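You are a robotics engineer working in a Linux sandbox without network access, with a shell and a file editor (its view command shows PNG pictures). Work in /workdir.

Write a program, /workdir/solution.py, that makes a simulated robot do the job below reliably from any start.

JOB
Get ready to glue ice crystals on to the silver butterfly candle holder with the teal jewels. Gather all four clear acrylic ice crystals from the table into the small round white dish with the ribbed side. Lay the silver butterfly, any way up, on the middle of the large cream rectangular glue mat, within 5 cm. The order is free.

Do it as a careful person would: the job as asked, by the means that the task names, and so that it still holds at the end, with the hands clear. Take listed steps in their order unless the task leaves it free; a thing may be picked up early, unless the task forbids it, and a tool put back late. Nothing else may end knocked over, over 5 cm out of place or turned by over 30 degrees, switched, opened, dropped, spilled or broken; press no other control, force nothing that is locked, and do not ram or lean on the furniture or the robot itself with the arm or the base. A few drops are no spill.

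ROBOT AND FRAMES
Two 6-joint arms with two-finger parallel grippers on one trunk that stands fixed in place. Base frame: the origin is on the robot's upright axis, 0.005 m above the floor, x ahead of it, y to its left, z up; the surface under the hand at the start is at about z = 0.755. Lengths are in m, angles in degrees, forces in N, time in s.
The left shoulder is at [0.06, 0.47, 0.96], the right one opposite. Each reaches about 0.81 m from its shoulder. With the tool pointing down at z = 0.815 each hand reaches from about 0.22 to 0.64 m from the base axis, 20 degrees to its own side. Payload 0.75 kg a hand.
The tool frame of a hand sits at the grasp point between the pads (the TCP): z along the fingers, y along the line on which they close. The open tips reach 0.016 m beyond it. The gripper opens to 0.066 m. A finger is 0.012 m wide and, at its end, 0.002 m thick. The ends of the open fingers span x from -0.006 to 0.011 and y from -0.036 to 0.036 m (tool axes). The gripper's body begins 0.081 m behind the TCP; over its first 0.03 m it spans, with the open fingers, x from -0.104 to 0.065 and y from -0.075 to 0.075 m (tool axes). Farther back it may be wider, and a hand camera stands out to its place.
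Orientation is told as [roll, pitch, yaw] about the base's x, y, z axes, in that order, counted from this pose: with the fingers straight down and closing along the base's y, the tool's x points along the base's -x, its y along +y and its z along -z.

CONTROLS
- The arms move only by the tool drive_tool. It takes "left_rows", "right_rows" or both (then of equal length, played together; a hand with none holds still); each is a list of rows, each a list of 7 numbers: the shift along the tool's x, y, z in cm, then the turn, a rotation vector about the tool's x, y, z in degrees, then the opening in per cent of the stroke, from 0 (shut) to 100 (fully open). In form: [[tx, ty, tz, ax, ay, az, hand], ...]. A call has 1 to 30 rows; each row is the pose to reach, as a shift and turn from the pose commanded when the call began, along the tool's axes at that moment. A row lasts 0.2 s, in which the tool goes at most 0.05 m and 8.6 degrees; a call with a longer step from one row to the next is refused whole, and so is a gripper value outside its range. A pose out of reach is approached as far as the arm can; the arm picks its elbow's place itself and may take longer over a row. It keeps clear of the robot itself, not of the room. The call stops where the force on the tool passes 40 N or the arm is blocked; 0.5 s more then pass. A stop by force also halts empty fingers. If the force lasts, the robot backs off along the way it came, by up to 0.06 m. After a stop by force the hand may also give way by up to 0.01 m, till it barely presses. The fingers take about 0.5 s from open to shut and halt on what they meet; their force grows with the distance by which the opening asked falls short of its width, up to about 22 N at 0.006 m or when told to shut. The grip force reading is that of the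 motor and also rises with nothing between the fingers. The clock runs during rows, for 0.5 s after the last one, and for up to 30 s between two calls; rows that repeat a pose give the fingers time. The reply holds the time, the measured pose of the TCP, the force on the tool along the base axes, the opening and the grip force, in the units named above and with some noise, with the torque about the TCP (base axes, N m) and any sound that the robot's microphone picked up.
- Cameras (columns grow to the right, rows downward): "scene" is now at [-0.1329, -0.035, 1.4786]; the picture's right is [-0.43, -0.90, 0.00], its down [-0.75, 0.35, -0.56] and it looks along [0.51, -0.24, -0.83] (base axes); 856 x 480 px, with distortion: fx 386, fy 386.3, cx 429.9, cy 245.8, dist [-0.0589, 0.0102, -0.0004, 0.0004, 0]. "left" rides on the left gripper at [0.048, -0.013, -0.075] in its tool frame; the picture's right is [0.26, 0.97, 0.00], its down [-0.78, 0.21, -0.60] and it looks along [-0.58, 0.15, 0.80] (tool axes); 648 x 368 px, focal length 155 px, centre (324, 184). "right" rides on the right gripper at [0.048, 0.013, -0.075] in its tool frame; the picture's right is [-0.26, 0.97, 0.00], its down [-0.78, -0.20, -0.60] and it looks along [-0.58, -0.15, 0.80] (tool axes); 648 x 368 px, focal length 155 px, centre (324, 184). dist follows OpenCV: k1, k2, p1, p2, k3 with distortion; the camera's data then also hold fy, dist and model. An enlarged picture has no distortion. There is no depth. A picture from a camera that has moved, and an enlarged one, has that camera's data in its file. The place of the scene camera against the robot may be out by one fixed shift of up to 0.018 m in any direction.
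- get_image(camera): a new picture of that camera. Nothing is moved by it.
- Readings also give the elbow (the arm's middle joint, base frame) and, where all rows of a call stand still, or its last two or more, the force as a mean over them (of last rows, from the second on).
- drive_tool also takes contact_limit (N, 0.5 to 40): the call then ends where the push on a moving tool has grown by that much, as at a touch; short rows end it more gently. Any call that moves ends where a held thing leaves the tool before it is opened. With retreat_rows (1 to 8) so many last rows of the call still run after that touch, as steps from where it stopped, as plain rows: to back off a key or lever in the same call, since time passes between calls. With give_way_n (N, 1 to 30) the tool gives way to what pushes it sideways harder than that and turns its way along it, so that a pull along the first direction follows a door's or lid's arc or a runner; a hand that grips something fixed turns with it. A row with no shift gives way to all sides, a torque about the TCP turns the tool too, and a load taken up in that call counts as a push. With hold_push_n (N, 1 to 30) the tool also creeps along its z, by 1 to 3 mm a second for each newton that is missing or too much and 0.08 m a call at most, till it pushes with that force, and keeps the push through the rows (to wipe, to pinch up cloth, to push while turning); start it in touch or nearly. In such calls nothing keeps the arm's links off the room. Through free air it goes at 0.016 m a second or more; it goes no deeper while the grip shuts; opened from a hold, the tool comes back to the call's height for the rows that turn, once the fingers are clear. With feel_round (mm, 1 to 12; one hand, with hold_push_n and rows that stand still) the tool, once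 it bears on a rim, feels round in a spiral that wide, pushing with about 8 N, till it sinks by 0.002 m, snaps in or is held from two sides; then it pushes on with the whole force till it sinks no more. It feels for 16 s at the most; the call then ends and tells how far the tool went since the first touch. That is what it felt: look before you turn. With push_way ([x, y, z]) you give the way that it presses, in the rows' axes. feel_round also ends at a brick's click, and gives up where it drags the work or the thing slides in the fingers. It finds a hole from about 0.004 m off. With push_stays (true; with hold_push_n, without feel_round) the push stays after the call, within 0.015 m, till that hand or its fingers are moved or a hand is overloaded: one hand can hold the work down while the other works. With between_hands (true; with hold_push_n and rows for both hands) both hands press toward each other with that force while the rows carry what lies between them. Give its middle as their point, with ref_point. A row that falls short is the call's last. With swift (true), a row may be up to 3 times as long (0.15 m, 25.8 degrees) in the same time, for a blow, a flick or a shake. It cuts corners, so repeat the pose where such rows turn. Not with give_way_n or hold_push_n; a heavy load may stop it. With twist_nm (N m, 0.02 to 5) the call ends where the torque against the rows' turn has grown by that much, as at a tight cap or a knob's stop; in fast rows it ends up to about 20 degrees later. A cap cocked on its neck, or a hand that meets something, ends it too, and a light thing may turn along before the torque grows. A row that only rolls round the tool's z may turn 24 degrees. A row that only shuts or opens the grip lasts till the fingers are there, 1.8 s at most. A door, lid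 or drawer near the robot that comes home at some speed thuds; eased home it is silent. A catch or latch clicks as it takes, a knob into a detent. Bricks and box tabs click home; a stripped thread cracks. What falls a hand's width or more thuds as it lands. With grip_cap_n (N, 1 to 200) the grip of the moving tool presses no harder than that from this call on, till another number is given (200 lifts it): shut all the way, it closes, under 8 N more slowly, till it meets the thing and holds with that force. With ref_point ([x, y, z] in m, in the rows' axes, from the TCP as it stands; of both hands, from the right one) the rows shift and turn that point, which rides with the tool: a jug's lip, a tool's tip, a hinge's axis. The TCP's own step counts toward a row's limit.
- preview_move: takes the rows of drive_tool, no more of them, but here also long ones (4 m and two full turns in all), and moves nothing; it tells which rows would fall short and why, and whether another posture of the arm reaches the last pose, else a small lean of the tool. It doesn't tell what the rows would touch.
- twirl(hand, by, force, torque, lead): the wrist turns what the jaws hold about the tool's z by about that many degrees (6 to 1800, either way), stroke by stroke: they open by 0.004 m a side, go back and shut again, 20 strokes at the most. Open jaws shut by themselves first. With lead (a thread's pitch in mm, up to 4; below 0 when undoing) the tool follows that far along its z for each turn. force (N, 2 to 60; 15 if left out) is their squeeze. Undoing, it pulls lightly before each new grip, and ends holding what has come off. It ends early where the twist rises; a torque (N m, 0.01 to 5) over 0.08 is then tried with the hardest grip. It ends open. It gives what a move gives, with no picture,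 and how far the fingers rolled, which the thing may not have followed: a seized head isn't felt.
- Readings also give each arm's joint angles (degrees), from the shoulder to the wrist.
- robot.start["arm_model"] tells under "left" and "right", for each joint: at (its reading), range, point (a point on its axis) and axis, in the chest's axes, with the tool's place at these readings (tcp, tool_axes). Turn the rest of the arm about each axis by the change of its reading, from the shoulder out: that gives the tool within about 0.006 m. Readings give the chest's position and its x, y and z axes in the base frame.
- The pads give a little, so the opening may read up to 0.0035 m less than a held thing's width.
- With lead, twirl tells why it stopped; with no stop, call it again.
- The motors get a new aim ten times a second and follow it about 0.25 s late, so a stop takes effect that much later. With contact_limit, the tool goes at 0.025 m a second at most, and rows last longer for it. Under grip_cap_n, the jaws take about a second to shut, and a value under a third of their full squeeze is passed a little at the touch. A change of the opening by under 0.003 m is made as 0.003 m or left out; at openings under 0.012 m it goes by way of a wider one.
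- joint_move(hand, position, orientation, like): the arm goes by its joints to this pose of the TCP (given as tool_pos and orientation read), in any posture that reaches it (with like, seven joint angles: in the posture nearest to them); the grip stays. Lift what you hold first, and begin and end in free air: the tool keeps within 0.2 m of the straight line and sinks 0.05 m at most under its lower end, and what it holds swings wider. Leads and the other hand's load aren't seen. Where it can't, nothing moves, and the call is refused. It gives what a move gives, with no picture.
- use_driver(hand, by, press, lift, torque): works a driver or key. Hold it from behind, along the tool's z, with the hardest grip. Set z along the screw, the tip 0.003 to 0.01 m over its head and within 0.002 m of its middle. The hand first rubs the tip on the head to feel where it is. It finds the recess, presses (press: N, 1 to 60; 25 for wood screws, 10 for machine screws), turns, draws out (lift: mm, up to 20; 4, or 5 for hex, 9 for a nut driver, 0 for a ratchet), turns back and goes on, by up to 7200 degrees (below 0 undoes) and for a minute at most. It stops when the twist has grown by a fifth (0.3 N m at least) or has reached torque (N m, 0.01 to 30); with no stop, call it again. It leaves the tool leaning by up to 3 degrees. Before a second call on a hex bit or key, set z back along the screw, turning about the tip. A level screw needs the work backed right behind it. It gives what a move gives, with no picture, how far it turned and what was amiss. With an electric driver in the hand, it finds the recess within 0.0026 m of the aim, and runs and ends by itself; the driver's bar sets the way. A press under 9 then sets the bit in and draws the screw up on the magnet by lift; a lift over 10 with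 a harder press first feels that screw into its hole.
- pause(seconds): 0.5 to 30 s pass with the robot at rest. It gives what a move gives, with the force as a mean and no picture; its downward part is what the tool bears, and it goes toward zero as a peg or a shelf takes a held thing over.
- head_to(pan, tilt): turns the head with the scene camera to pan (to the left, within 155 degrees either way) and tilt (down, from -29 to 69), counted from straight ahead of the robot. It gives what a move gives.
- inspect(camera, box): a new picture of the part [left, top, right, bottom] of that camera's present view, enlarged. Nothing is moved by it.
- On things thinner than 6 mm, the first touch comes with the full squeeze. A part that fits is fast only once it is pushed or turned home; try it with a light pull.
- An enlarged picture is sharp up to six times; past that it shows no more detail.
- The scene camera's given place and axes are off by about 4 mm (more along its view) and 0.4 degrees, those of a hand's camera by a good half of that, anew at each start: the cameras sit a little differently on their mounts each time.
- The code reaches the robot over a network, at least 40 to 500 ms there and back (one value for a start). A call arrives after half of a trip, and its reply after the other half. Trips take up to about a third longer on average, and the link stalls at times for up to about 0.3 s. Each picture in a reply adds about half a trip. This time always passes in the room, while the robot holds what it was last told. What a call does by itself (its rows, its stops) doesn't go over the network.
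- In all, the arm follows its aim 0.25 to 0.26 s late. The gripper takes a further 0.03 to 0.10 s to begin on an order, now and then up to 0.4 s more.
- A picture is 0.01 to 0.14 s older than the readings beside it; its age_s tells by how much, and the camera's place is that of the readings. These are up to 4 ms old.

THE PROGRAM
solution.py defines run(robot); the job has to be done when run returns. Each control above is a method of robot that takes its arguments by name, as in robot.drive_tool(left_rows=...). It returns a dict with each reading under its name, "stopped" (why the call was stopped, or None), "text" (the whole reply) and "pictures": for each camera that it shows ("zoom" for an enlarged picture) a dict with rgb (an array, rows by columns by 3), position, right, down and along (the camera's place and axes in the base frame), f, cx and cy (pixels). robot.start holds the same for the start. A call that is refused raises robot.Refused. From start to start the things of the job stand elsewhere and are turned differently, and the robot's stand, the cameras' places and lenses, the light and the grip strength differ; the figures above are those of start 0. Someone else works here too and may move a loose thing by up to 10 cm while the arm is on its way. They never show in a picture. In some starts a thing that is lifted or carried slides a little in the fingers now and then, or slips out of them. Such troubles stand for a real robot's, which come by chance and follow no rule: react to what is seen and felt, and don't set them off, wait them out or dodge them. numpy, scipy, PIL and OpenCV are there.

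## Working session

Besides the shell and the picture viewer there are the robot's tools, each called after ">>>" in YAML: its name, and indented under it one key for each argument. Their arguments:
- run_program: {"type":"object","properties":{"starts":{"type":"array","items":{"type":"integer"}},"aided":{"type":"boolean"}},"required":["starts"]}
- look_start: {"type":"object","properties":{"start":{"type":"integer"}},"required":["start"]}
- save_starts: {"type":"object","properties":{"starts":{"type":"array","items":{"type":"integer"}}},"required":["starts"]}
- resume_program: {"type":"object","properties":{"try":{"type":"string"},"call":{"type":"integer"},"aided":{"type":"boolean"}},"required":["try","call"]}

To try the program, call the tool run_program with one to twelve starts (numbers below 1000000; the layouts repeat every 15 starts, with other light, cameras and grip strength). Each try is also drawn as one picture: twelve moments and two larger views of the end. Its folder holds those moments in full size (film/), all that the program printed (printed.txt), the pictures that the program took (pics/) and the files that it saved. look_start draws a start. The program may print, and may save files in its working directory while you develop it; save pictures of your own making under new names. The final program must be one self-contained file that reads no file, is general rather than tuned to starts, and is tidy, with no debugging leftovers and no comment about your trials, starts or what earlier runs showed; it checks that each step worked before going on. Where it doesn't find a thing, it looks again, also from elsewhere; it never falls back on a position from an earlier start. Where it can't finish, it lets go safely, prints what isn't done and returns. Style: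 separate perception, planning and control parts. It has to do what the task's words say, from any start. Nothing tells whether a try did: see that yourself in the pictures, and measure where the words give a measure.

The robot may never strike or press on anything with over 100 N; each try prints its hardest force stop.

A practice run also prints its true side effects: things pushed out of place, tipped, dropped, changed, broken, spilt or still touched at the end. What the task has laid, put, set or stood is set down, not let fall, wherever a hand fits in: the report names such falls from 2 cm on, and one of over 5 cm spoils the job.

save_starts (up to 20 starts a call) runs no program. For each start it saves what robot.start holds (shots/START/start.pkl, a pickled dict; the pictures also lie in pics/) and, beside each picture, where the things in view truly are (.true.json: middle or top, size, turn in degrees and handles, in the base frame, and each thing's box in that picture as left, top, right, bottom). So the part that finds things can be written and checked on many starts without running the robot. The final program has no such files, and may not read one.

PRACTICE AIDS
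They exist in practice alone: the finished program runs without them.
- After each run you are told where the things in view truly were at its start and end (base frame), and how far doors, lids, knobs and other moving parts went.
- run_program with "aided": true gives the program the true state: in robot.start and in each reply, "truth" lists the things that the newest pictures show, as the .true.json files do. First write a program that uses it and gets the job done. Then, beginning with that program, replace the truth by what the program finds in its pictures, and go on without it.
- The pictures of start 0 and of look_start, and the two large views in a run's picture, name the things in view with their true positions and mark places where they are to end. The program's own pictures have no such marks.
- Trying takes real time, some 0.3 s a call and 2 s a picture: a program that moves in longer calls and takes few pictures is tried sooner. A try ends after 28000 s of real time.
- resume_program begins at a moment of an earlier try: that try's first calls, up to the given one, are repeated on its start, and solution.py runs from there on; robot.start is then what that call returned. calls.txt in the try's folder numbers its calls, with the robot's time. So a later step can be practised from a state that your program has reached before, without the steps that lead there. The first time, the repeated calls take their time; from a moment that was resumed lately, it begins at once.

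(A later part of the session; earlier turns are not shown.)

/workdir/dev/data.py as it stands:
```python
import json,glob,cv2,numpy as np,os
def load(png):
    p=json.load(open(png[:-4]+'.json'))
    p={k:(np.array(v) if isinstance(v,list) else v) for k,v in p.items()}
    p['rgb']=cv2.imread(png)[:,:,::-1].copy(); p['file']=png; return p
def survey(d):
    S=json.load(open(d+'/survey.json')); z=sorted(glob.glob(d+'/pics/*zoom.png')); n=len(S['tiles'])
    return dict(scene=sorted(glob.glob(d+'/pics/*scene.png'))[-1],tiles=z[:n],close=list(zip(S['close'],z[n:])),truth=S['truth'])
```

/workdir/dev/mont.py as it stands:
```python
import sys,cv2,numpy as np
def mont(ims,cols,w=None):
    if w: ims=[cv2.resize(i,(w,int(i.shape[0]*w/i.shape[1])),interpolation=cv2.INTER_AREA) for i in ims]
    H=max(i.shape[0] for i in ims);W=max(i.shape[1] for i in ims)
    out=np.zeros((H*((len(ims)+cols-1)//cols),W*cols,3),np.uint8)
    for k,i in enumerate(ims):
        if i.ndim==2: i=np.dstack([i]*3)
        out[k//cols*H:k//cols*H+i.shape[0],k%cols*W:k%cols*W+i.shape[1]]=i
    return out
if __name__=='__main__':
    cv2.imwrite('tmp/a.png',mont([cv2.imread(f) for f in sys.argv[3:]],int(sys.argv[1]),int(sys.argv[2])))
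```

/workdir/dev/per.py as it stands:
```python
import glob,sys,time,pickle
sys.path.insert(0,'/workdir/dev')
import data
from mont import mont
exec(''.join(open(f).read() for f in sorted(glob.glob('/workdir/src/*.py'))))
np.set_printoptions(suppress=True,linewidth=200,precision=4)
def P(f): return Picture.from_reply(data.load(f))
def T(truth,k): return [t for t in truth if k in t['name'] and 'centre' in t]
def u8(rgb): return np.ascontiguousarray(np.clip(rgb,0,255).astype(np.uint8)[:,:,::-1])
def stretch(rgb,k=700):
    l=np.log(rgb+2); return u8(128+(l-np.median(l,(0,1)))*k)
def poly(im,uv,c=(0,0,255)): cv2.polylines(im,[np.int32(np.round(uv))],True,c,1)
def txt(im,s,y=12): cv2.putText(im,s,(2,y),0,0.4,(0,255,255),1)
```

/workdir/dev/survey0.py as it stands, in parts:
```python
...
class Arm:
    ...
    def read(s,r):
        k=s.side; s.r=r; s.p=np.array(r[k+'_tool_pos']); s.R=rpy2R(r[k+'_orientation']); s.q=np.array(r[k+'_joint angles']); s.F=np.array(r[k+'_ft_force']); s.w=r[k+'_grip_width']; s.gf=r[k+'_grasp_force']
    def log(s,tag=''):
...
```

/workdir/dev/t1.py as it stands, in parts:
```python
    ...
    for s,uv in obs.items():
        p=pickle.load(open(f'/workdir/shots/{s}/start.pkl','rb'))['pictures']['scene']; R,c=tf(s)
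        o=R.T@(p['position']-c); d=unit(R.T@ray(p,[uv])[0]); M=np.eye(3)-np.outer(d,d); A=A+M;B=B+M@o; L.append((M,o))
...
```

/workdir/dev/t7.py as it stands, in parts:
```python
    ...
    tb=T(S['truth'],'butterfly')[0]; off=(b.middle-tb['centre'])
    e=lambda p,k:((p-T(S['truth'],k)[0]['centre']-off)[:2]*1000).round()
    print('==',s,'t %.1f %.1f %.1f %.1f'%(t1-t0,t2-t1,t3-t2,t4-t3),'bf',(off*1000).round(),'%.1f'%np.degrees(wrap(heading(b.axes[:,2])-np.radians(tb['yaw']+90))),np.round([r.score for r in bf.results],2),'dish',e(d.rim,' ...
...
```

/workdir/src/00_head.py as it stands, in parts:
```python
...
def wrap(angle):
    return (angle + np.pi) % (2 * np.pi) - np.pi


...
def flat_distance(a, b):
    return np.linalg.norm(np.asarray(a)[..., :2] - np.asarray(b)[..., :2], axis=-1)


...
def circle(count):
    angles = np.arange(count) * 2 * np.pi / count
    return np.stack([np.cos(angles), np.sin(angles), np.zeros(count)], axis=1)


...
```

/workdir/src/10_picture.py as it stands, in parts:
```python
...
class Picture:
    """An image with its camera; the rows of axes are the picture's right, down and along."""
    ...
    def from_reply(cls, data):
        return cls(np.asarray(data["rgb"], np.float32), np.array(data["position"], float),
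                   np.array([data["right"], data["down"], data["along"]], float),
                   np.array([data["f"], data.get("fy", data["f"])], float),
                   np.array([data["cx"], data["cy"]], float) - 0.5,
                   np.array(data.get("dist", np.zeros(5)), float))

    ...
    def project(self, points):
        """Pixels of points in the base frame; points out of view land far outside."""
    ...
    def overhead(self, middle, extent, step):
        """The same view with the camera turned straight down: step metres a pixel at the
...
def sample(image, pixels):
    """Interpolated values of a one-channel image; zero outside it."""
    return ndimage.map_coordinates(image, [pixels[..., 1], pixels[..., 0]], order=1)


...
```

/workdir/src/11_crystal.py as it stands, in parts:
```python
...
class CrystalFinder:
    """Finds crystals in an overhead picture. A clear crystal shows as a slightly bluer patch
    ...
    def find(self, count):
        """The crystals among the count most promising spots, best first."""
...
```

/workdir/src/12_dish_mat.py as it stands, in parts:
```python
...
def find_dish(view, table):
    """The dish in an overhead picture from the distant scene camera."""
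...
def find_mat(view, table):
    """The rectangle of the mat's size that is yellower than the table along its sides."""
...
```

```bash
cd /workdir && ls shots/0 shots/0/pics && python3 -c "
import json
for t in json.load(open('shots/0/pics/000_scene.true.json'))['things'] if isinstance(json.load(open('shots/0/pics/000_scene.true.json')),dict) else json.load(open('shots/0/pics/000_scene.true.json')): print(t)
" | cut -c1-260; cat dev/survey0.py | sed -n 50,100p
```

```text
shots/0:
pics
start.pkl

shots/0/pics:
000_left.json
000_left.png
000_left.true.json
000_right.json
000_right.png
000_right.true.json
000_scene.json
000_scene.png
000_scene.true.json
{'name': 'acrylic ice crystal', 'centre': [0.442, 0.069, 0.763], 'size': [0.027, 0.02, 0.014], 'yaw': 81.0, 'tilt': 0, 'foot_top_z': [0.755, 0.77], 'box': [270, 242, 283, 251]}
{'name': 'bead dish', 'top': [0.443, -0.153, 0.763], 'size': [0.058, 0.058], 'yaw': -157.0}
{'name': 'acrylic ice crystal', 'centre': [0.5, 0.061, 0.763], 'size': [0.027, 0.021, 0.014], 'yaw': -176.0, 'tilt': 0, 'foot_top_z': [0.755, 0.77], 'box': [269, 221, 279, 233]}
{'name': 'acrylic ice crystal', 'centre': [0.337, -0.121, 0.763], 'size': [0.024, 0.022, 0.014], 'yaw': 134.0, 'tilt': 0, 'foot_top_z': [0.755, 0.77], 'box': [368, 248, 377, 259]}
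{'name': 'acrylic ice crystal', 'centre': [0.258, -0.129, 0.763], 'size': [0.026, 0.02, 0.014], 'yaw': -57.0, 'tilt': 0, 'foot_top_z': [0.755, 0.77], 'box': [383, 274, 395, 287]}
{'name': 'jewelled butterfly candle holder', 'centre': [0.618, -0.186, 0.774], 'size': [0.129, 0.085, 0.108], 'yaw': 147.0, 'tilt': 113, 'foot_top_z': [0.714, 0.834], 'box': [332, 135, 383, 184]}
{'name': 'silicone glue mat', 'centre': [0.33, -0.382, 0.756], 'size': [0.24, 0.19, 0.001], 'yaw': -83.0, 'tilt': 0, 'foot_top_z': [0.755, 0.757], 'box': [414, 173, 543, 270]}
{'name': 'bead dish', 'centre': [0.443, -0.153, 0.778], 'size': [0.09, 0.088, 0.046], 'yaw': -157.0, 'tilt': 0, 'foot_top_z': [0.755, 0.801], 'box': [348, 188, 388, 230]}
{'name': 'hot glue stick', 'centre': [0.575, -0.56, 0.867], 'size': [0.1, 0.007, 0.007], 'yaw': -97.0, 'tilt': 0, 'foot_top_z': [0.863, 0.87], 'box': [479, 99, 494, 104]}
{'name': 'tweezers leg', 'centre': [0.581, 0.0, 0.76], 'moves': 'turns', 'axis': [0.0, 0.0, -1.0], 'pivot': [0.53, -0.002, 0.755], 'now': -0.0, 'shut_open': [0.0, 4.0]}
{'name': 'tweezers', 'centre': [0.587, -0.005, 0.76], 'size': [0.115, 0.005, 0.009], 'yaw': 0.0, 'tilt': 0, 'foot_top_z': [0.755, 0.764]}
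{'name': 'seven-stone rhinestone strip', 'centre': [0.564, 0.111, 0.757], 'size': [0.037, 0.005, 0.002], 'yaw': -93.0, 'tilt': 0, 'foot_top_z': [0.756, 0.758]}
{'name': 'wax gem picker', 'centre': [0.604, 0.029, 0.759], 'size': [0.14, 0.008, 0.007], 'yaw': -11.0, 'tilt': 0, 'foot_top_z': [0.755, 0.762], 'box': [276, 173, 281, 215]}
{'name': 'seven-stone rhinestone strip', 'centre': [0.584, 0.11, 0.757], 'size': [0.037, 0.005, 0.002], 'yaw': -93.0, 'tilt': 0, 'foot_top_z': [0.756, 0.758]}
{'name': 'glue gun trigger', 'centre': [0.57, -0.6, 0.832], 'handles': [[0.57, -0.604, 0.823]], 'moves': 'slides', 'axis': [0.12, 0.99, 0.0], 'now': -0.0, 'shut_open': [0.0, 0.008], 'box': [507, 105, 513, 117]}
{'name': 'cordless glue gun', 'centre': [0.568, -0.618, 0.819], 'size': [0.152, 0.046, 0.128], 'yaw': -97.0, 'tilt': 0, 'foot_top_z': [0.755, 0.883], 'box': [482, 87, 544, 140]}
    u=np.clip(u,w,W-w); v=np.clip(v,h,H-h)
    return robot.inspect(camera=cam,box=[int(round(u-w)),int(round(v-h)),int(round(u+w)),int(round(v+h))])
def things(r,key): return [t for t in r['truth'] if key in t['name'] and 'centre' in t]
np.set_printoptions(suppress=True,linewidth=200)
def ray(p,uv):
    K=np.array([[p['f'],0,p['cx']],[0,p.get('fy',p['f']),p['cy']],[0,0,1.]])
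    n=cv2.undistortPoints(np.array(uv,float).reshape(-1,1,2),K,np.array(p.get('dist',np.zeros(5)))).reshape(-1,2)
    return n[:,:1]*p['right']+n[:,1:]*p['down']+p['along']
def run(robot):
    for side,s in(('left',1),('right',-1)):
        A=Arm(robot,side)
        for az,rad in((60,0.3),(130,0.36)):
            a=np.radians(az*s)
            A.jump([A.sh[0]+rad*np.cos(a),A.sh[1]+rad*np.sin(a),1.09],rpy2R([0,0,az*s]))
    out={'tiles':[],'close':[]}
    r=robot.get_image(camera='scene'); p=r['pictures']['scene']; out['truth']=r['truth']; out['start']=robot.start['truth']
    c=np.mean([t['centre'] for k in('crystal','dish') for t in things(r,k)],0)
    m=np.array(things(r,'mat')[0]['centre'])
    W,H=856,480;k=4
    for v in np.linspace(0,H-H/k,5):
        for u in np.linspace(0,W-W/k,5):
            g=np.stack(np.meshgrid(np.linspace(u+20,u+W/k-20,8),np.linspace(v+14,v+H/k-14,6)),-1).reshape(-1,2)
            d=ray(p,g); P=p['position']+d*((0.76-p['position'][2])/d[:,2])[:,None]
            br=p['rgb'][g[:,1].astype(int),g[:,0].astype(int)].mean(1)
            ok=((np.linalg.norm(P-c,axis=1)<0.27)|(np.linalg.norm(P-m,axis=1)<0.15))&(br>110)
            if ok.sum()>=1: robot.inspect(camera='scene',box=[int(u),int(v),int(u+W/k),int(v+H/k)]); out['tiles'].append(1)
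    for key,k in(('crystal',6),('dish',6),('butterfly',6),('mat',3)):
        for t in things(r,key): zoom_at(robot,'scene',p,t['centre'],k); out['close'].append(t)
    json.dump(out,open('survey.json','w'))
```

View /workdir/start0/pics/000_scene.png

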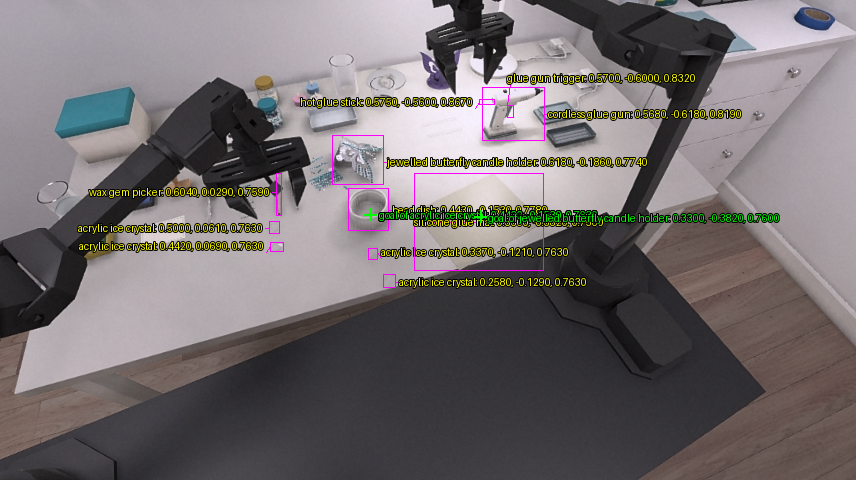

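```bash
cd /workdir && python3 - <<'E'
import re
s=open('dev/t7.py').read()
s=s.replace("e=lambda p,k:((p-T(S['truth'],k)[0]['centre']-off)[:2]*1000).round()","e=lambda p,k:((p-[t.get('centre',t.get('top')) for t in S['truth']+data.shot(s) if k in t['name']][0]-off)[:2]*1000).round()")
open('dev/t7.py','w').write(s)
open('dev/data.py','a').write('''
def shot(s):
    j=json.load(open(f'/workdir/shots/{s}/pics/000_scene.true.json')); return j['things'] if isinstance(j,dict) else j
''')
E
python3 dev/t7.py
```

```text
== 0 t 1.7 0.6 1.5 6.1 bf [11.  0.  0.] 0.2 [0.99 0.99 0.23 0.22] dish [-22.   4.] [0.51 0.9 ] [0.9 0.3] mat [-3. -3.] 0.96
 F 0.70 tint 0.0722 eu 1.81 ug 2.16 area 354 shade 0.0367 ring 0.615 grain 0.00109 spread 0.0347 inn 7.14
 F 0.39 tint 0.0123 eu 2.09 ug 5.28 area 319 shade -0.0512 ring 1 grain 0.00109 spread 0.0048 inn 9.49
== 1 t 1.7 0.5 1.6 6.6 bf [12.  7.  3.] 1.0 [0.98 0.98 0.31 0.98] dish [-15.  -4.] [0.52 0.93] [0.93 0.36] mat [ 5. -5.] 0.96
 F 0.79 tint 0.026 eu 2.13 ug 3.67 area 340 shade -0.00241 ring 0.549 grain 0.00157 spread 0.00663 inn 12.5
 F 0.67 tint 0.0257 eu 2.02 ug 2.89 area 263 shade -0.0716 ring 0.619 grain 0.00157 spread 0.00514 inn 3.18
== 2 t 1.7 0.5 1.5 6.3 bf [17.  4. -7.] -0.6 [0.92 0.92 0.26 0.25] dish [-16. -13.] [0.01 0.93] [0.93 0.25] mat [ 5. -4.] 0.83
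 F 0.53 tint 0.0558 eu 1.78 ug 3.91 area 418 shade -0.0771 ring 0.718 grain 0.000844 spread 0.0323 inn 3.89
== 3 t 1.8 0.5 1.5 6.7 bf [-3. -5.  4.] 0.3 [0.98 0.98 0.98 0.19] dish [-2.  2.] [0.28 0.66] [0.66 0.23] mat [ 1. -4.] 0.89
 F 0.77 tint 0.0106 eu 2.17 ug 3.43 area 331 shade -0.0362 ring 1 grain 0.00125 spread 0.00301 inn 6.03
== 4 t 1.8 0.6 1.6 6.0 bf [29. -0. -7.] 0.0 [0.97 0.97 0.31 0.31] dish [-32.  -7.] [0.37 0.88] [0.88 0.34] mat [-5. -8.] 0.93
T 0.36 tint 0.0216 eu 1.49 ug 2.41 area 643 shade 0.00188 ring 1 grain 0.00203 spread 0.00407 inn 7.63
T 0.23 tint 0.0145 eu 1.2 ug 2.64 area 491 shade 0.00777 ring 1 grain 0.00203 spread 0.00997 inn 2.15
== 5 t 1.7 0.5 1.5 6.8 bf [10. -4.  1.] -0.4 [0.95 0.95 0.95 0.28] dish [-26.  -7.] [0.29 0.86] [0.86 0.35] mat [-4. -1.] 0.90
 F 0.90 tint 0.0116 eu 4.24 ug 2.23 area 281 shade 0.0218 ring 0.558 grain 0.00178 spread 0.00412 inn 11.6
T 0.60 tint 0.0153 eu 1.67 ug 2.34 area 449 shade 0.0175 ring 1 grain 0.00178 spread 0.00349 inn 1.87
T 0.44 tint 0.00825 eu 1.73 ug 2.23 area 420 shade 0.00121 ring 1 grain 0.00178 spread 0.0029 inn 1.7
T 0.30 tint 0.0106 eu 1.34 ug 2.51 area 454 shade 0.0109 ring 1 grain 0.00178 spread 0.00269 inn 1.37
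 F 0.26 tint 0.0119 eu 1.53 ug 2.81 area 236 shade 0.0437 ring 0.824 grain 0.00178 spread 0.00574 inn 3.02
== 6 t 1.7 0.5 1.6 6.0 bf [20.  8. -9.] -0.2 [0.99 0.99 0.99 0.35] dish [-19.  -2.] [0.25 0.74] [0.74 0.31] mat [-7. -5.] 0.98
== 7 t 1.7 0.5 1.5 6.6 bf [ 2. -4.  4.] 0.4 [0.99 0.32 0.29 0.33] dish [-13.  -3.] [0.   0.91] [0.91 0.36] mat [ 2. -3.] 0.99
T 0.53 tint 0.0152 eu 1.58 ug 2 area 452 shade -0.019 ring 1 grain 0.00113 spread 0.00445 inn 1.91
 F 0.38 tint 0.0349 eu 1.55 ug 1.59 area 614 shade 0.0945 ring 0.717 grain 0.00113 spread 0.0162 inn 4.24
 F 0.28 tint 0.0453 eu 1.87 ug 2.37 area 586 shade 0.13 ring 0.879 grain 0.00113 spread 0.0241 inn 1.29
== 8 t 1.8 0.5 1.5 6.0 bf [20.  7. -8.] 0.1 [0.96 0.96 0.96 0.31] dish [-19.  -5.] [0.26 0.73] [0.73 0.3 ] mat [ -3. -10.] 0.95
T 0.50 tint 0.0106 eu 1.63 ug 2.07 area 456 shade 0.0184 ring 1 grain 0.00254 spread 0.00402 inn 1.39
T 0.48 tint 0.0119 eu 1.53 ug 2.18 area 463 shade 0.0114 ring 1 grain 0.00254 spread 0.00472 inn 4.21
T 0.22 tint 0.0181 eu 1.19 ug 2.39 area 481 shade 0.0142 ring 1 grain 0.00254 spread 0.00439 inn 2.13
== 9 t 1.7 0.5 1.5 6.5 bf [39. -8. -9.] -0.0 [0.91 0.91 0.23 0.23] dish [-12.   0.] [0.29 0.73] [0.73 0.2 ] mat [ -6. -11.] 0.98
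 F 0.53 tint 0.0179 eu 1.59 ug 2.27 area 601 shade -0.0218 ring 1 grain 0.00169 spread 0.00497 inn 2.37
 F 0.42 tint 0.00815 eu 2.13 ug 2.86 area 249 shade -0.0534 ring 1 grain 0.00169 spread 0.00367 inn 3.23
== 10 t 1.7 0.5 1.6 6.4 bf [19. -3. -3.] -0.3 [0.98 0.98 0.24 0.25] dish [-15.  -2.] [0.28 0.69] [0.69 0.3 ] mat [-5. -7.] 0.93
T 0.26 tint 0.0166 eu 1.32 ug 3.73 area 453 shade -0.013 ring 1 grain 0.00159 spread 0.00306 inn 2.31
== 11 t 1.7 0.5 1.5 6.2 bf [ 14. -29.  -5.] 0.3 [0.95 0.2  0.22 0.18] dish [-26.  20.] [0.32 0.9 ] [0.9  0.28] mat [-3.  1.] 0.96
 F 0.37 tint 0.0199 eu 1.49 ug 3.71 area 370 shade -0.0119 ring 1 grain 0.0008 spread 0.0114 inn 7.79
 F 0.36 tint 0.00973 eu 1.72 ug 2.81 area 254 shade 0.027 ring 1 grain 0.0008 spread 0.00352 inn 2.47
```

View /workdir/tmp/a.png

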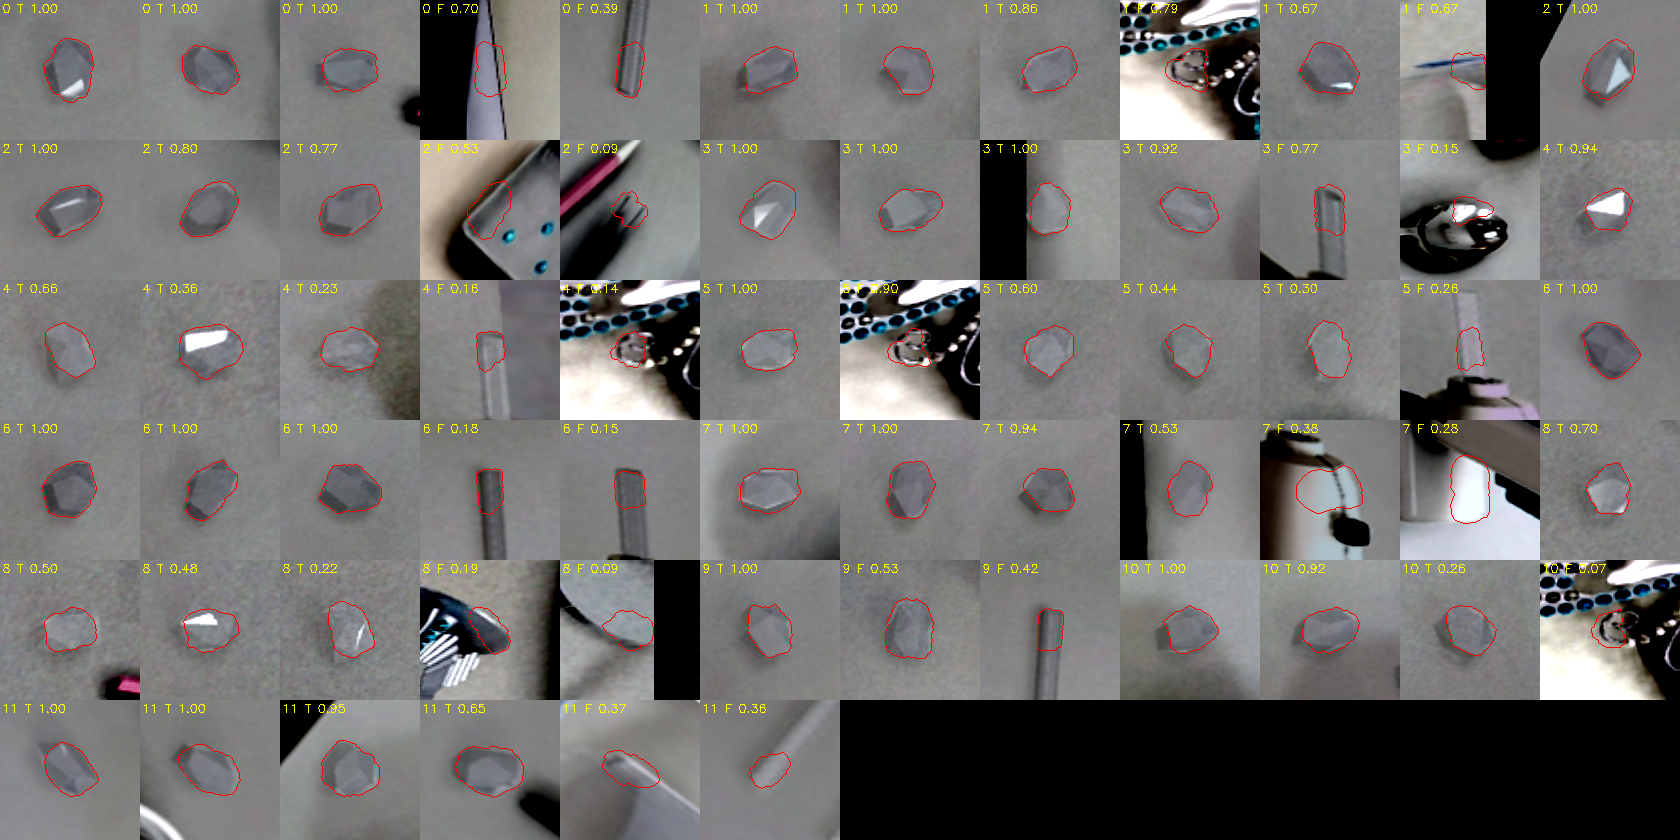

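```bash
cd /workdir && ls -la tmp | head -30
```

```text
total 162968
drwxr-xr-x 2 agent agent     4096 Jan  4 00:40 .
drwxr-xr-x 9 agent agent     4096 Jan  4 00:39 ..
-rw-r--r-- 1 agent agent 12960578 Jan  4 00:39 W0.pkl
-rw-r--r-- 1 agent agent 12960578 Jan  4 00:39 W1.pkl
-rw-r--r-- 1 agent agent 12960578 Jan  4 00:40 W10.pkl
-rw-r--r-- 1 agent agent 12960578 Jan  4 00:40 W11.pkl
-rw-r--r-- 1 agent agent 12960578 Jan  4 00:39 W2.pkl
-rw-r--r-- 1 agent agent 12960578 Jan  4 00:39 W3.pkl
-rw-r--r-- 1 agent agent 12960578 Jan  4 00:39 W4.pkl
-rw-r--r-- 1 agent agent 12960578 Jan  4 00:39 W5.pkl
-rw-r--r-- 1 agent agent 12960578 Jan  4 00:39 W6.pkl
-rw-r--r-- 1 agent agent 12960578 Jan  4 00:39 W7.pkl
-rw-r--r-- 1 agent agent 12960578 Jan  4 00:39 W8.pkl
-rw-r--r-- 1 agent agent 12960578 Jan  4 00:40 W9.pkl
-rw-r--r-- 1 agent agent  1525201 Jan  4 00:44 a.png
-rw-r--r-- 1 agent agent  1047326 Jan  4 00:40 b.png
-rw-r--r-- 1 agent agent     2772 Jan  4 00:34 bfly.npz
-rw-r--r-- 1 agent agent  2234031 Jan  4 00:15 ov0.png
-rw-r--r-- 1 agent agent  2332346 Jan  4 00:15 ov1.png
-rw-r--r-- 1 agent agent  2379944 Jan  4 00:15 ov2.png
-rw-r--r-- 1 agent agent  1768999 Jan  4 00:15 ov3.png
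```

```bash
cd /workdir && cat > dev/t8.py <<'E'
from per import *
A=[]
for s in (0,3,4,9,10,11):
    S=data.survey(f'runs/004_start{s}'); W=Picture(**pickle.load(open(f'tmp/W{s}.pkl','rb')))
    d=find_dish(W,0.755); v=W.overhead(d.rim,0.14,0.0005); im=u8(v.rgb)
    for r in (DISH_RADIUS,DISH_BORE): poly(im,v.project(d.rim+r*circle(60)))
    poly(im,v.project(d.rim-[0,0,0.046]+0.036*circle(60)),(0,255,0))
    A.append(im)
for s in (9,10):
    S=data.survey(f'runs/004_start{s}'); W=Picture(**pickle.load(open(f'tmp/W{s}.pkl','rb')))
    print([t['centre'] for t in T(S['truth'],'crystal')],[t['centre'] for t in T(data.shot(s),'crystal')])
    for t in T(S['truth'],'crystal'):
        v=W.overhead(np.array(t['centre'])+[.015,0,0],0.14,0.0005); A.append(stretch(v.rgb,400))
cv2.imwrite('tmp/a.png',mont(A,6))
E
python3 dev/t8.py
```

```text
[[0.411, 0.235, 0.775], [0.343, 0.214, 0.775], [0.3, 0.131, 0.775], [0.291, -0.019, 0.775]] [[0.411, 0.235, 0.775], [0.343, 0.214, 0.775], [0.3, 0.131, 0.775], [0.291, -0.019, 0.775]]
[[0.445, 0.31, 0.766], [0.349, 0.325, 0.766], [0.494, 0.292, 0.766], [0.403, 0.013, 0.766]] [[0.445, 0.31, 0.766], [0.349, 0.325, 0.766], [0.494, 0.292, 0.766], [0.403, 0.013, 0.766]]
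```

View /workdir/tmp/a.png

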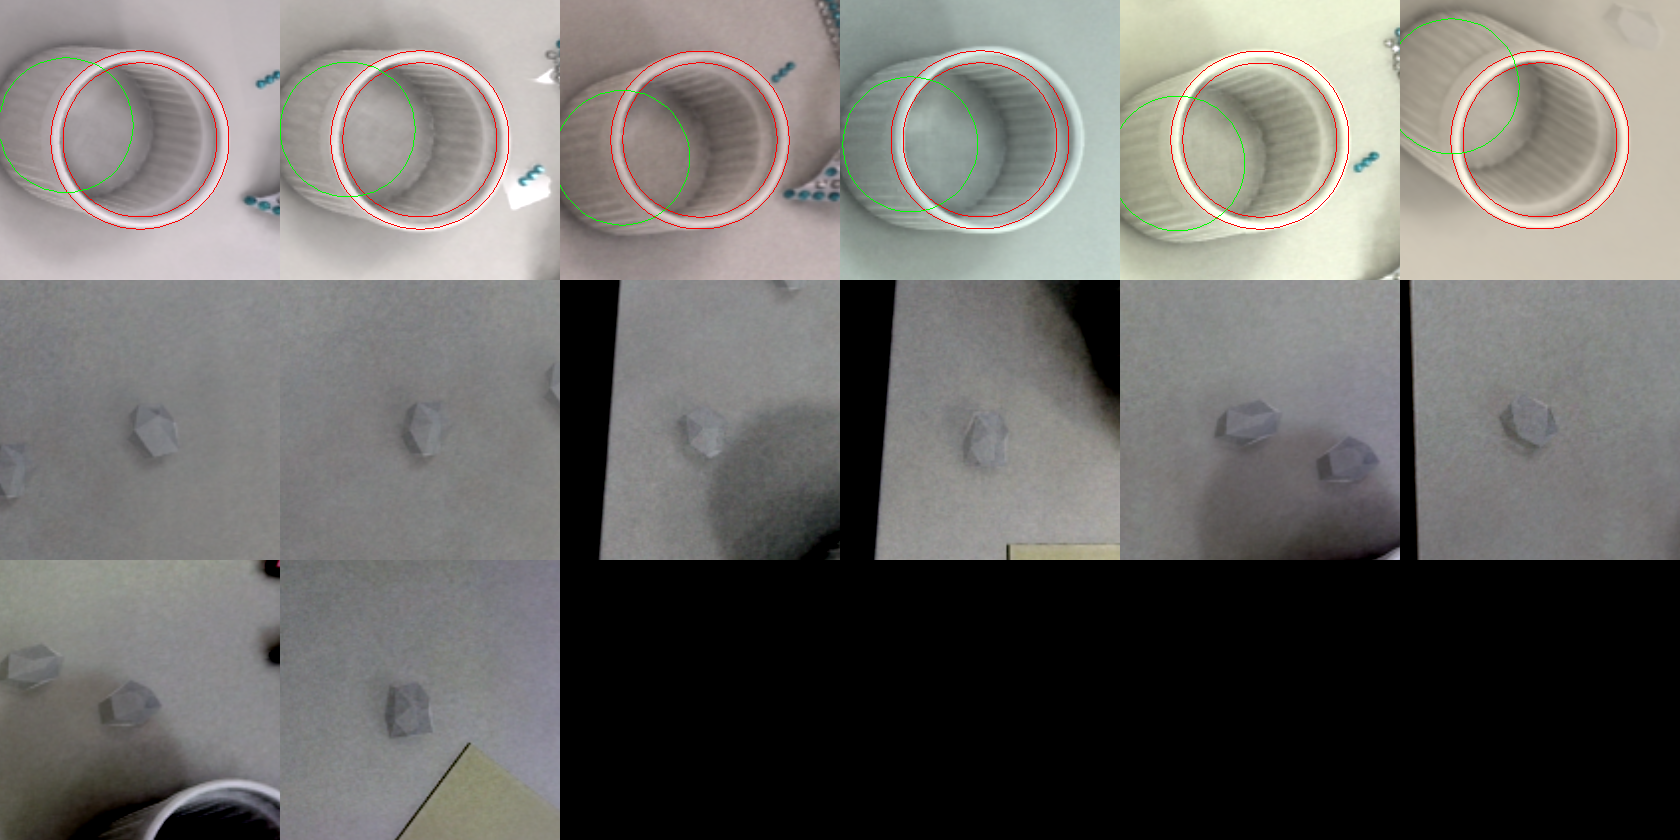

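```bash
cd /workdir && cat > dev/t9.py <<'E'
from per import *
for s in range(12):
    S=data.survey(f'runs/004_start{s}'); W=Picture(**pickle.load(open(f'tmp/W{s}.pkl','rb')))
    tz=T(S['truth'],'crystal')[0]['foot_top_z'][0]
    d=find_dish(W,tz); m=find_mat(W,tz)
    tr=np.array([t['centre'] for t in T(S['truth'],'crystal')])
    cf=CrystalFinder(W,tz); F=cf.find(200)
    E=[c.position-tr[flat_distance(tr,c.position).argmin()] for c in F if flat_distance(tr,c.position).min()<0.03]
    print(s,tz,'dish',[(t['name'],((d.rim-t.get('centre',t.get('top')))[:2]*1000).round()) for t in S['truth']+data.shot(s) if 'dish' in t['name']][-1:],'mat',((m.middle-T(S['truth'],'mat')[0]['centre'])[:2]*1000).round(),'cr',(np.array(E)[:,:2]*1000).round().tolist())
E
python3 dev/t9.py
```

```text
0 0.755 dish [('bead dish', array([-11.,   4.]))] mat [ 8. -2.] cr [[8.0, 3.0], [5.0, 2.0], [11.0, 5.0]]
1 0.754 dish [('bead dish', array([-2.,  4.]))] mat [18.  3.] cr [[9.0, 8.0], [7.0, 7.0], [9.0, 7.0], [7.0, 8.0]]
2 0.764 dish [('bead dish', array([ 0., -9.]))] mat [14. -2.] cr [[6.0, -5.0], [4.0, -6.0], [6.0, -5.0], [4.0, -5.0]]
3 0.751 dish [('bead dish', array([-2., -3.]))] mat [ -0. -12.] cr [[-3.0, -5.0], [-1.0, -2.0], [-2.0, -4.0], [-2.0, -4.0]]
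4 0.765 dish [('bead dish', array([-3., -7.]))] mat [17. -7.] cr [[18.0, 1.0], [17.0, 1.0], [19.0, 2.0], [17.0, -1.0]]
5 0.755 dish [('bead dish', array([-16., -10.]))] mat [ 6. -4.] cr [[5.0, -2.0], [7.0, 1.0], [8.0, 3.0], [9.0, 0.0]]
6 0.764 dish [('bead dish', array([-1.,  5.]))] mat [8. 3.] cr [[7.0, 7.0], [9.0, 8.0], [9.0, 8.0], [8.0, 11.0]]
7 0.751 dish [('bead dish', array([-10.,  -7.]))] mat [  8. -10.] cr [[4.0, -4.0], [1.0, -2.0], [1.0, -2.0], [3.0, -5.0]]
8 0.764 dish [('bead dish', array([-2.,  2.]))] mat [11. -1.] cr [[7.0, 8.0], [9.0, 10.0], [6.0, 6.0], [6.0, 6.0]]
9 0.768 dish [('bead dish', array([ 4., -9.]))] mat [ 21. -19.] cr [[23.0, -5.0], [18.0, -10.0], [18.0, -6.0], [19.0, -3.0]]
10 0.759 dish [('bead dish', array([ 5., -5.]))] mat [13. -7.] cr [[12.0, -2.0], [11.0, -1.0], [12.0, -0.0]]
11 0.761 dish [('bead dish', array([-13.,  -8.]))] mat [  6. -25.] cr [[6.0, -20.0], [6.0, -20.0], [4.0, -17.0], [7.0, -20.0]]
```

```bash
cd /workdir && ls runs/003_start1/pics | grep png | tr '\n' ' '; python3 dev/mont.py 3 560 shots/0/pics/000_left.png shots/0/pics/000_right.png runs/003_start1/pics/026*.png runs/003_start1/pics/029*.png runs/003_start1/pics/033*.png runs/003_start1/pics/036*.png runs/003_start1/pics/077*.png runs/003_start1/pics/014*.png runs/003_start1/pics/019*.png
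```

```text
000_left.png 000_right.png 000_scene.png 002_scene.png 003_zoom.png 005_left.png 006_zoom.png 009_left.png 010_zoom.png 013_left.png 014_zoom.png 018_left.png 019_zoom.png 025_left.png 026_zoom.png 028_left.png 029_zoom.png 032_left.png 033_zoom.png 035_left.png 036_zoom.png 076_left.png 077_zoom.png 
```

View /workdir/tmp/a.png

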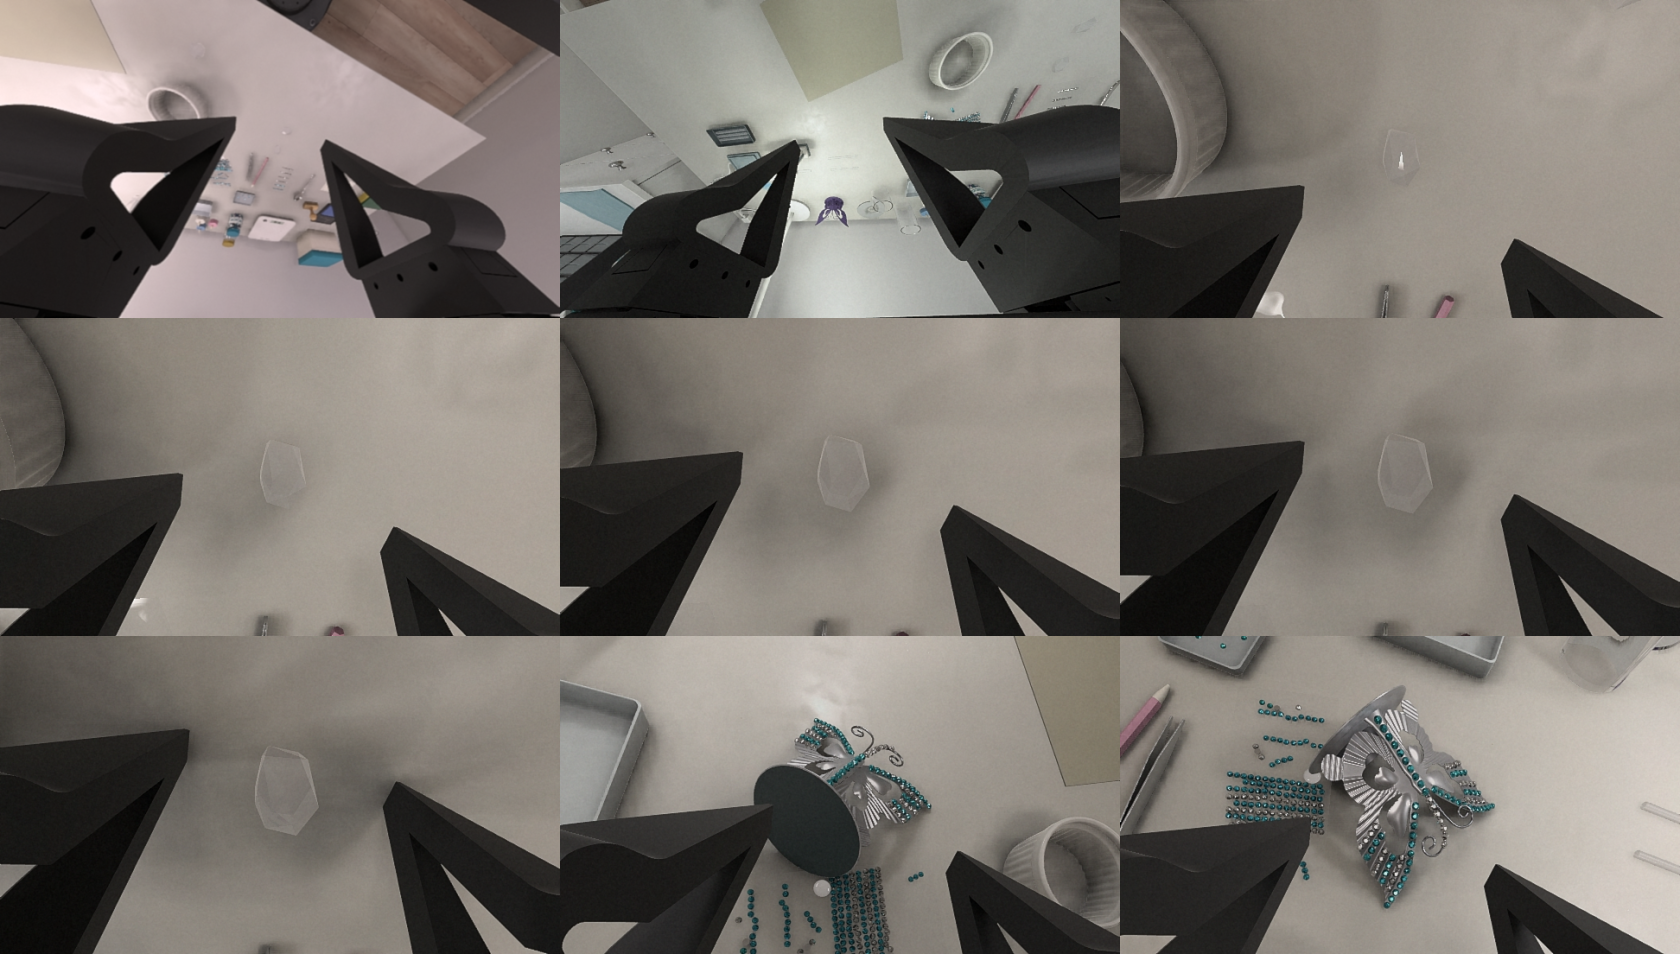

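>>> save_starts:
  starts: [15,16,17,18,19,20,21,22,23,24,25,26,27,28,29,30,31,32,33,34]

```text
shots/15: start.pkl, pics/000_scene.true.json, pics/000_right.true.json, pics/000_left.true.json
shots/16: start.pkl, pics/000_scene.true.json, pics/000_right.true.json, pics/000_left.true.json
shots/17: start.pkl, pics/000_scene.true.json, pics/000_right.true.json, pics/000_left.true.json
shots/18: start.pkl, pics/000_scene.true.json, pics/000_right.true.json, pics/000_left.true.json
shots/19: start.pkl, pics/000_scene.true.json, pics/000_right.true.json, pics/000_left.true.json
shots/20: start.pkl, pics/000_scene.true.json, pics/000_right.true.json, pics/000_left.true.json
shots/21: start.pkl, pics/000_scene.true.json, pics/000_right.true.json, pics/000_left.true.json
shots/22: start.pkl, pics/000_scene.true.json, pics/000_right.true.json, pics/000_left.true.json
shots/23: start.pkl, pics/000_scene.true.json, pics/000_right.true.json, pics/000_left.true.json
shots/24: start.pkl, pics/000_scene.true.json, pics/000_right.true.json, pics/000_left.true.json
shots/25: start.pkl, pics/000_scene.true.json, pics/000_right.true.json, pics/000_left.true.json
shots/26: start.pkl, pics/000_scene.true.json, pics/000_right.true.json, pics/000_left.true.json
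shots/27: start.pkl, pics/000_scene.true.json, pics/000_right.true.json, pics/000_left.true.json
shots/28: start.pkl, pics/000_scene.true.json, pics/000_right.true.json, pics/000_left.true.json
shots/29: start.pkl, pics/000_scene.true.json, pics/000_right.true.json, pics/000_left.true.json
shots/30: start.pkl, pics/000_scene.true.json, pics/000_right.true.json, pics/000_left.true.json
shots/31: start.pkl, pics/000_scene.true.json, pics/000_right.true.json, pics/000_left.true.json
shots/32: start.pkl, pics/000_scene.true.json, pics/000_right.true.json, pics/000_left.true.json
shots/33: start.pkl, pics/000_scene.true.json, pics/000_right.true.json, pics/000_left.true.json
shots/34: start.pkl, pics/000_scene.true.json, pics/000_right.true.json, pics/000_left.true.json
```

```bash
cd /workdir && cat > dev/t10.py <<'E'
from per import *
import json
SH={'L':np.array([.06,.47]),'R':np.array([.06,-.47])}
for s in range(35):
    tr=[]
    for c in('scene','left','right'):
        j=json.load(open(f'shots/{s}/pics/000_{c}.true.json')); j=j['things'] if isinstance(j,dict) else j
        for t in j:
            if not any(t['name']==u['name'] and t.get('centre')==u.get('centre') for u in tr): tr.append(t)
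    f=lambda p:'%2d/%2d'%tuple(round(100*np.linalg.norm(np.array(p[:2])-v)) for v in SH.values())
    g=lambda k:[t.get('centre',t.get('top')) for t in tr if k in t['name']]
    b=T(tr,'butterfly')[0]
    print('%2d'%s,'yaw %4d'%(wrap(np.radians(b['yaw']-150))*57.3),'bf',f(g('butterfly')[0]),'mat',f(g('mat')[0]),'dish',f(g('bead dish')[0]),'cr',' '.join(f(p) for p in g('crystal')),'minx %.3f'%min(p[0] for p in g('crystal')),'matx',g('mat')[0][0])
E
python3 dev/t10.py
```

```text
 0 yaw   -3 bf 86/63 mat 89/28 dish 73/50 cr 55/66 60/69 65/45 63/39 minx 0.258 matx 0.33
 1 yaw    2 bf 65/82 mat 62/48 dish 47/73 cr 40/85 29/89 33/73 40/65 minx 0.276 matx 0.341
 2 yaw   50 bf 62/132 mat 57/100 dish 47/115 cr 33/118 37/126 35/105 28/107 minx 0.273 matx 0.616
 3 yaw    7 bf 86/60 mat 104/37 dish 71/49 cr 58/49 54/67 55/45 68/42 minx 0.227 matx 0.427
 4 yaw    9 bf 66/85 mat 69/52 dish 53/75 cr 42/75 42/98 38/90 33/77 minx 0.317 matx 0.44
 5 yaw   11 bf 63/89 mat 67/51 dish 51/76 cr 41/85 26/94 30/81 38/68 minx 0.293 matx 0.412
 6 yaw    9 bf 70/83 mat 80/51 dish 55/69 cr 42/81 33/91 45/85 48/61 minx 0.335 matx 0.495
 7 yaw    6 bf 65/80 mat 75/42 dish 52/63 cr 41/67 34/83 31/88 42/59 minx 0.243 matx 0.39
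 8 yaw   -1 bf 70/91 mat 68/53 dish 54/70 cr 44/97 52/104 40/91 41/80 minx 0.405 matx 0.432
 9 yaw    0 bf 70/78 mat 74/44 dish 54/61 cr 42/79 38/74 42/65 54/51 minx 0.291 matx 0.401
10 yaw    6 bf 70/88 mat 73/49 dish 52/80 cr 42/87 32/85 47/88 57/59 minx 0.349 matx 0.441
11 yaw  -36 bf 137/73 mat 131/48 dish 110/52 cr 119/69 112/61 99/49 108/41 minx 0.460 matx 0.426
12 yaw    0 bf 64/87 mat 66/48 dish 52/71 cr 45/95 38/98 46/80 29/84 minx 0.319 matx 0.381
13 yaw    7 bf 63/83 mat 69/45 dish 46/69 cr 36/81 33/75 33/86 41/67 minx 0.305 matx 0.374
14 yaw   10 bf 72/86 mat 70/53 dish 53/77 cr 50/88 39/92 41/84 50/70 minx 0.418 matx 0.448
15 yaw   -3 bf 100/60 mat 105/31 dish 88/45 cr 69/56 74/60 81/36 79/30 minx 0.290 matx 0.362
16 yaw   92 bf 53/144 mat 48/123 dish 34/124 cr 29/123 20/114 19/109 26/111 minx 0.034 matx 0.494
17 yaw    5 bf 68/76 mat 71/40 dish 56/64 cr 36/79 35/88 46/61 38/67 minx 0.280 matx 0.341
18 yaw    7 bf 85/67 mat 101/42 dish 69/57 cr 56/56 54/74 52/52 65/49 minx 0.274 matx 0.475
19 yaw    9 bf 58/100 mat 52/67 dish 42/91 cr 31/92 43/116 35/108 24/96 minx 0.300 matx 0.423
20 yaw   11 bf 63/89 mat 67/51 dish 51/76 cr 41/85 26/94 30/81 38/68 minx 0.293 matx 0.412
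21 yaw    9 bf 60/86 mat 69/53 dish 44/74 cr 33/87 26/98 37/91 37/67 minx 0.277 matx 0.437
22 yaw    6 bf 65/80 mat 75/42 dish 52/63 cr 41/67 34/83 31/88 42/59 minx 0.243 matx 0.39
23 yaw   -1 bf 91/58 mat 105/29 dish 86/34 cr 62/54 64/63 64/48 71/38 minx 0.316 matx 0.343
24 yaw    0 bf 63/79 mat 67/44 dish 47/63 cr 36/82 31/78 34/68 47/54 minx 0.245 matx 0.355
25 yaw    6 bf 64/77 mat 74/38 dish 48/70 cr 36/78 28/77 41/78 57/49 minx 0.251 matx 0.342
26 yaw    9 bf 65/82 mat 72/51 dish 42/70 cr 45/86 40/80 32/72 47/58 minx 0.255 matx 0.447
27 yaw    0 bf 88/61 mat 102/30 dish 83/42 cr 65/61 56/62 74/48 58/47 minx 0.294 matx 0.356
28 yaw    7 bf 63/83 mat 69/45 dish 46/69 cr 36/81 33/76 33/86 41/67 minx 0.305 matx 0.374
29 yaw   10 bf 65/85 mat 63/52 dish 45/78 cr 44/89 32/95 34/86 42/71 minx 0.362 matx 0.393
30 yaw   -3 bf 83/83 mat 77/48 dish 67/71 cr 55/88 61/91 57/67 52/62 minx 0.381 matx 0.453
31 yaw   92 bf 53/144 mat 48/123 dish 34/124 cr 29/123 20/114 19/109 26/111 minx 0.034 matx 0.494
32 yaw    5 bf 68/76 mat 71/40 dish 56/64 cr 36/79 35/88 46/61 38/67 minx 0.280 matx 0.341
33 yaw    7 bf 85/67 mat 101/42 dish 69/57 cr 56/56 54/74 52/52 65/49 minx 0.274 matx 0.475
34 yaw    9 bf 66/85 mat 69/52 dish 53/75 cr 42/75 42/98 38/90 33/77 minx 0.317 matx 0.44
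```

```bash
cd /workdir && cat > dev/t11.py <<'E'
from per import *
A=[];res={'left':[],'right':[]}
for s in range(35):
    st=pickle.load(open(f'shots/{s}/start.pkl','rb'))
    for side in('left','right'):
        p=Picture.from_reply(st['pictures'][side]); R=Rotation.from_euler('xyz',st[side+'_orientation'],degrees=True).as_matrix()@np.diag([-1,1,-1.]); t=np.array(st[side+'_tool_pos']); w=st[side+'_grip_width']
        q=replace(p,position=(p.position-t)@R,axes=p.axes@R)
        g=np.stack(np.meshgrid(np.arange(-.06,.06,.00025),np.arange(.025,-.035,-.00025)),-1)
        pts=np.dstack([g[...,1],g[...,0],np.full(g.shape[:2],.016)])
        im=sample(q.rgb.mean(2),q.project(pts))
        if s<6:
            v=u8(np.dstack([np.sqrt(im/255)*255]*3)); cv2.line(v,(0,100),(480,100),(0,0,255)); [cv2.line(v,(int(240+k*w/2/.00025),0),(int(240+k*w/2/.00025),240),(0,0,255)) for k in(-1,1)]; A.append(v)
        dark=im<0.5*np.percentile(im,80)+15; o=[]
        for k in(-1,1):
            m=dark&(np.abs(pts[...,1]-k*w/2)<.012)&(np.abs(pts[...,0])<.018); P_=pts[m]; o+=list(P_[np.argmax(P_[:,0]-k*P_[:,1])][:2]*1000)
        res[side].append(o+[w*1000]+list(q.position*1000))
for k,v in res.items(): print(k,np.median(v,0),np.mean(v,0),np.std(v,0))
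cv2.imwrite('tmp/a.png',mont(A,4,400))
E
python3 dev/t11.py
```

```text
left [  9.     -32.75     8.5     32.25    66.      47.9108 -12.7524 -73.8827] [  9.5143 -31.4857   8.3071  31.6643  65.9886  47.9339 -12.7627 -73.8652] [3.814  4.0298 2.0063 3.9033 0.0708 0.1578 0.1534 0.1668]
right [  7.5    -32.75     8.25    33.5     66.      46.8761  12.5868 -75.0165] [  7.15   -32.3143   9.7214  33.25    65.9886  46.897   12.6034 -75.0234] [1.798  2.7093 4.1998 3.5219 0.0708 0.1561 0.1889 0.1504]
```

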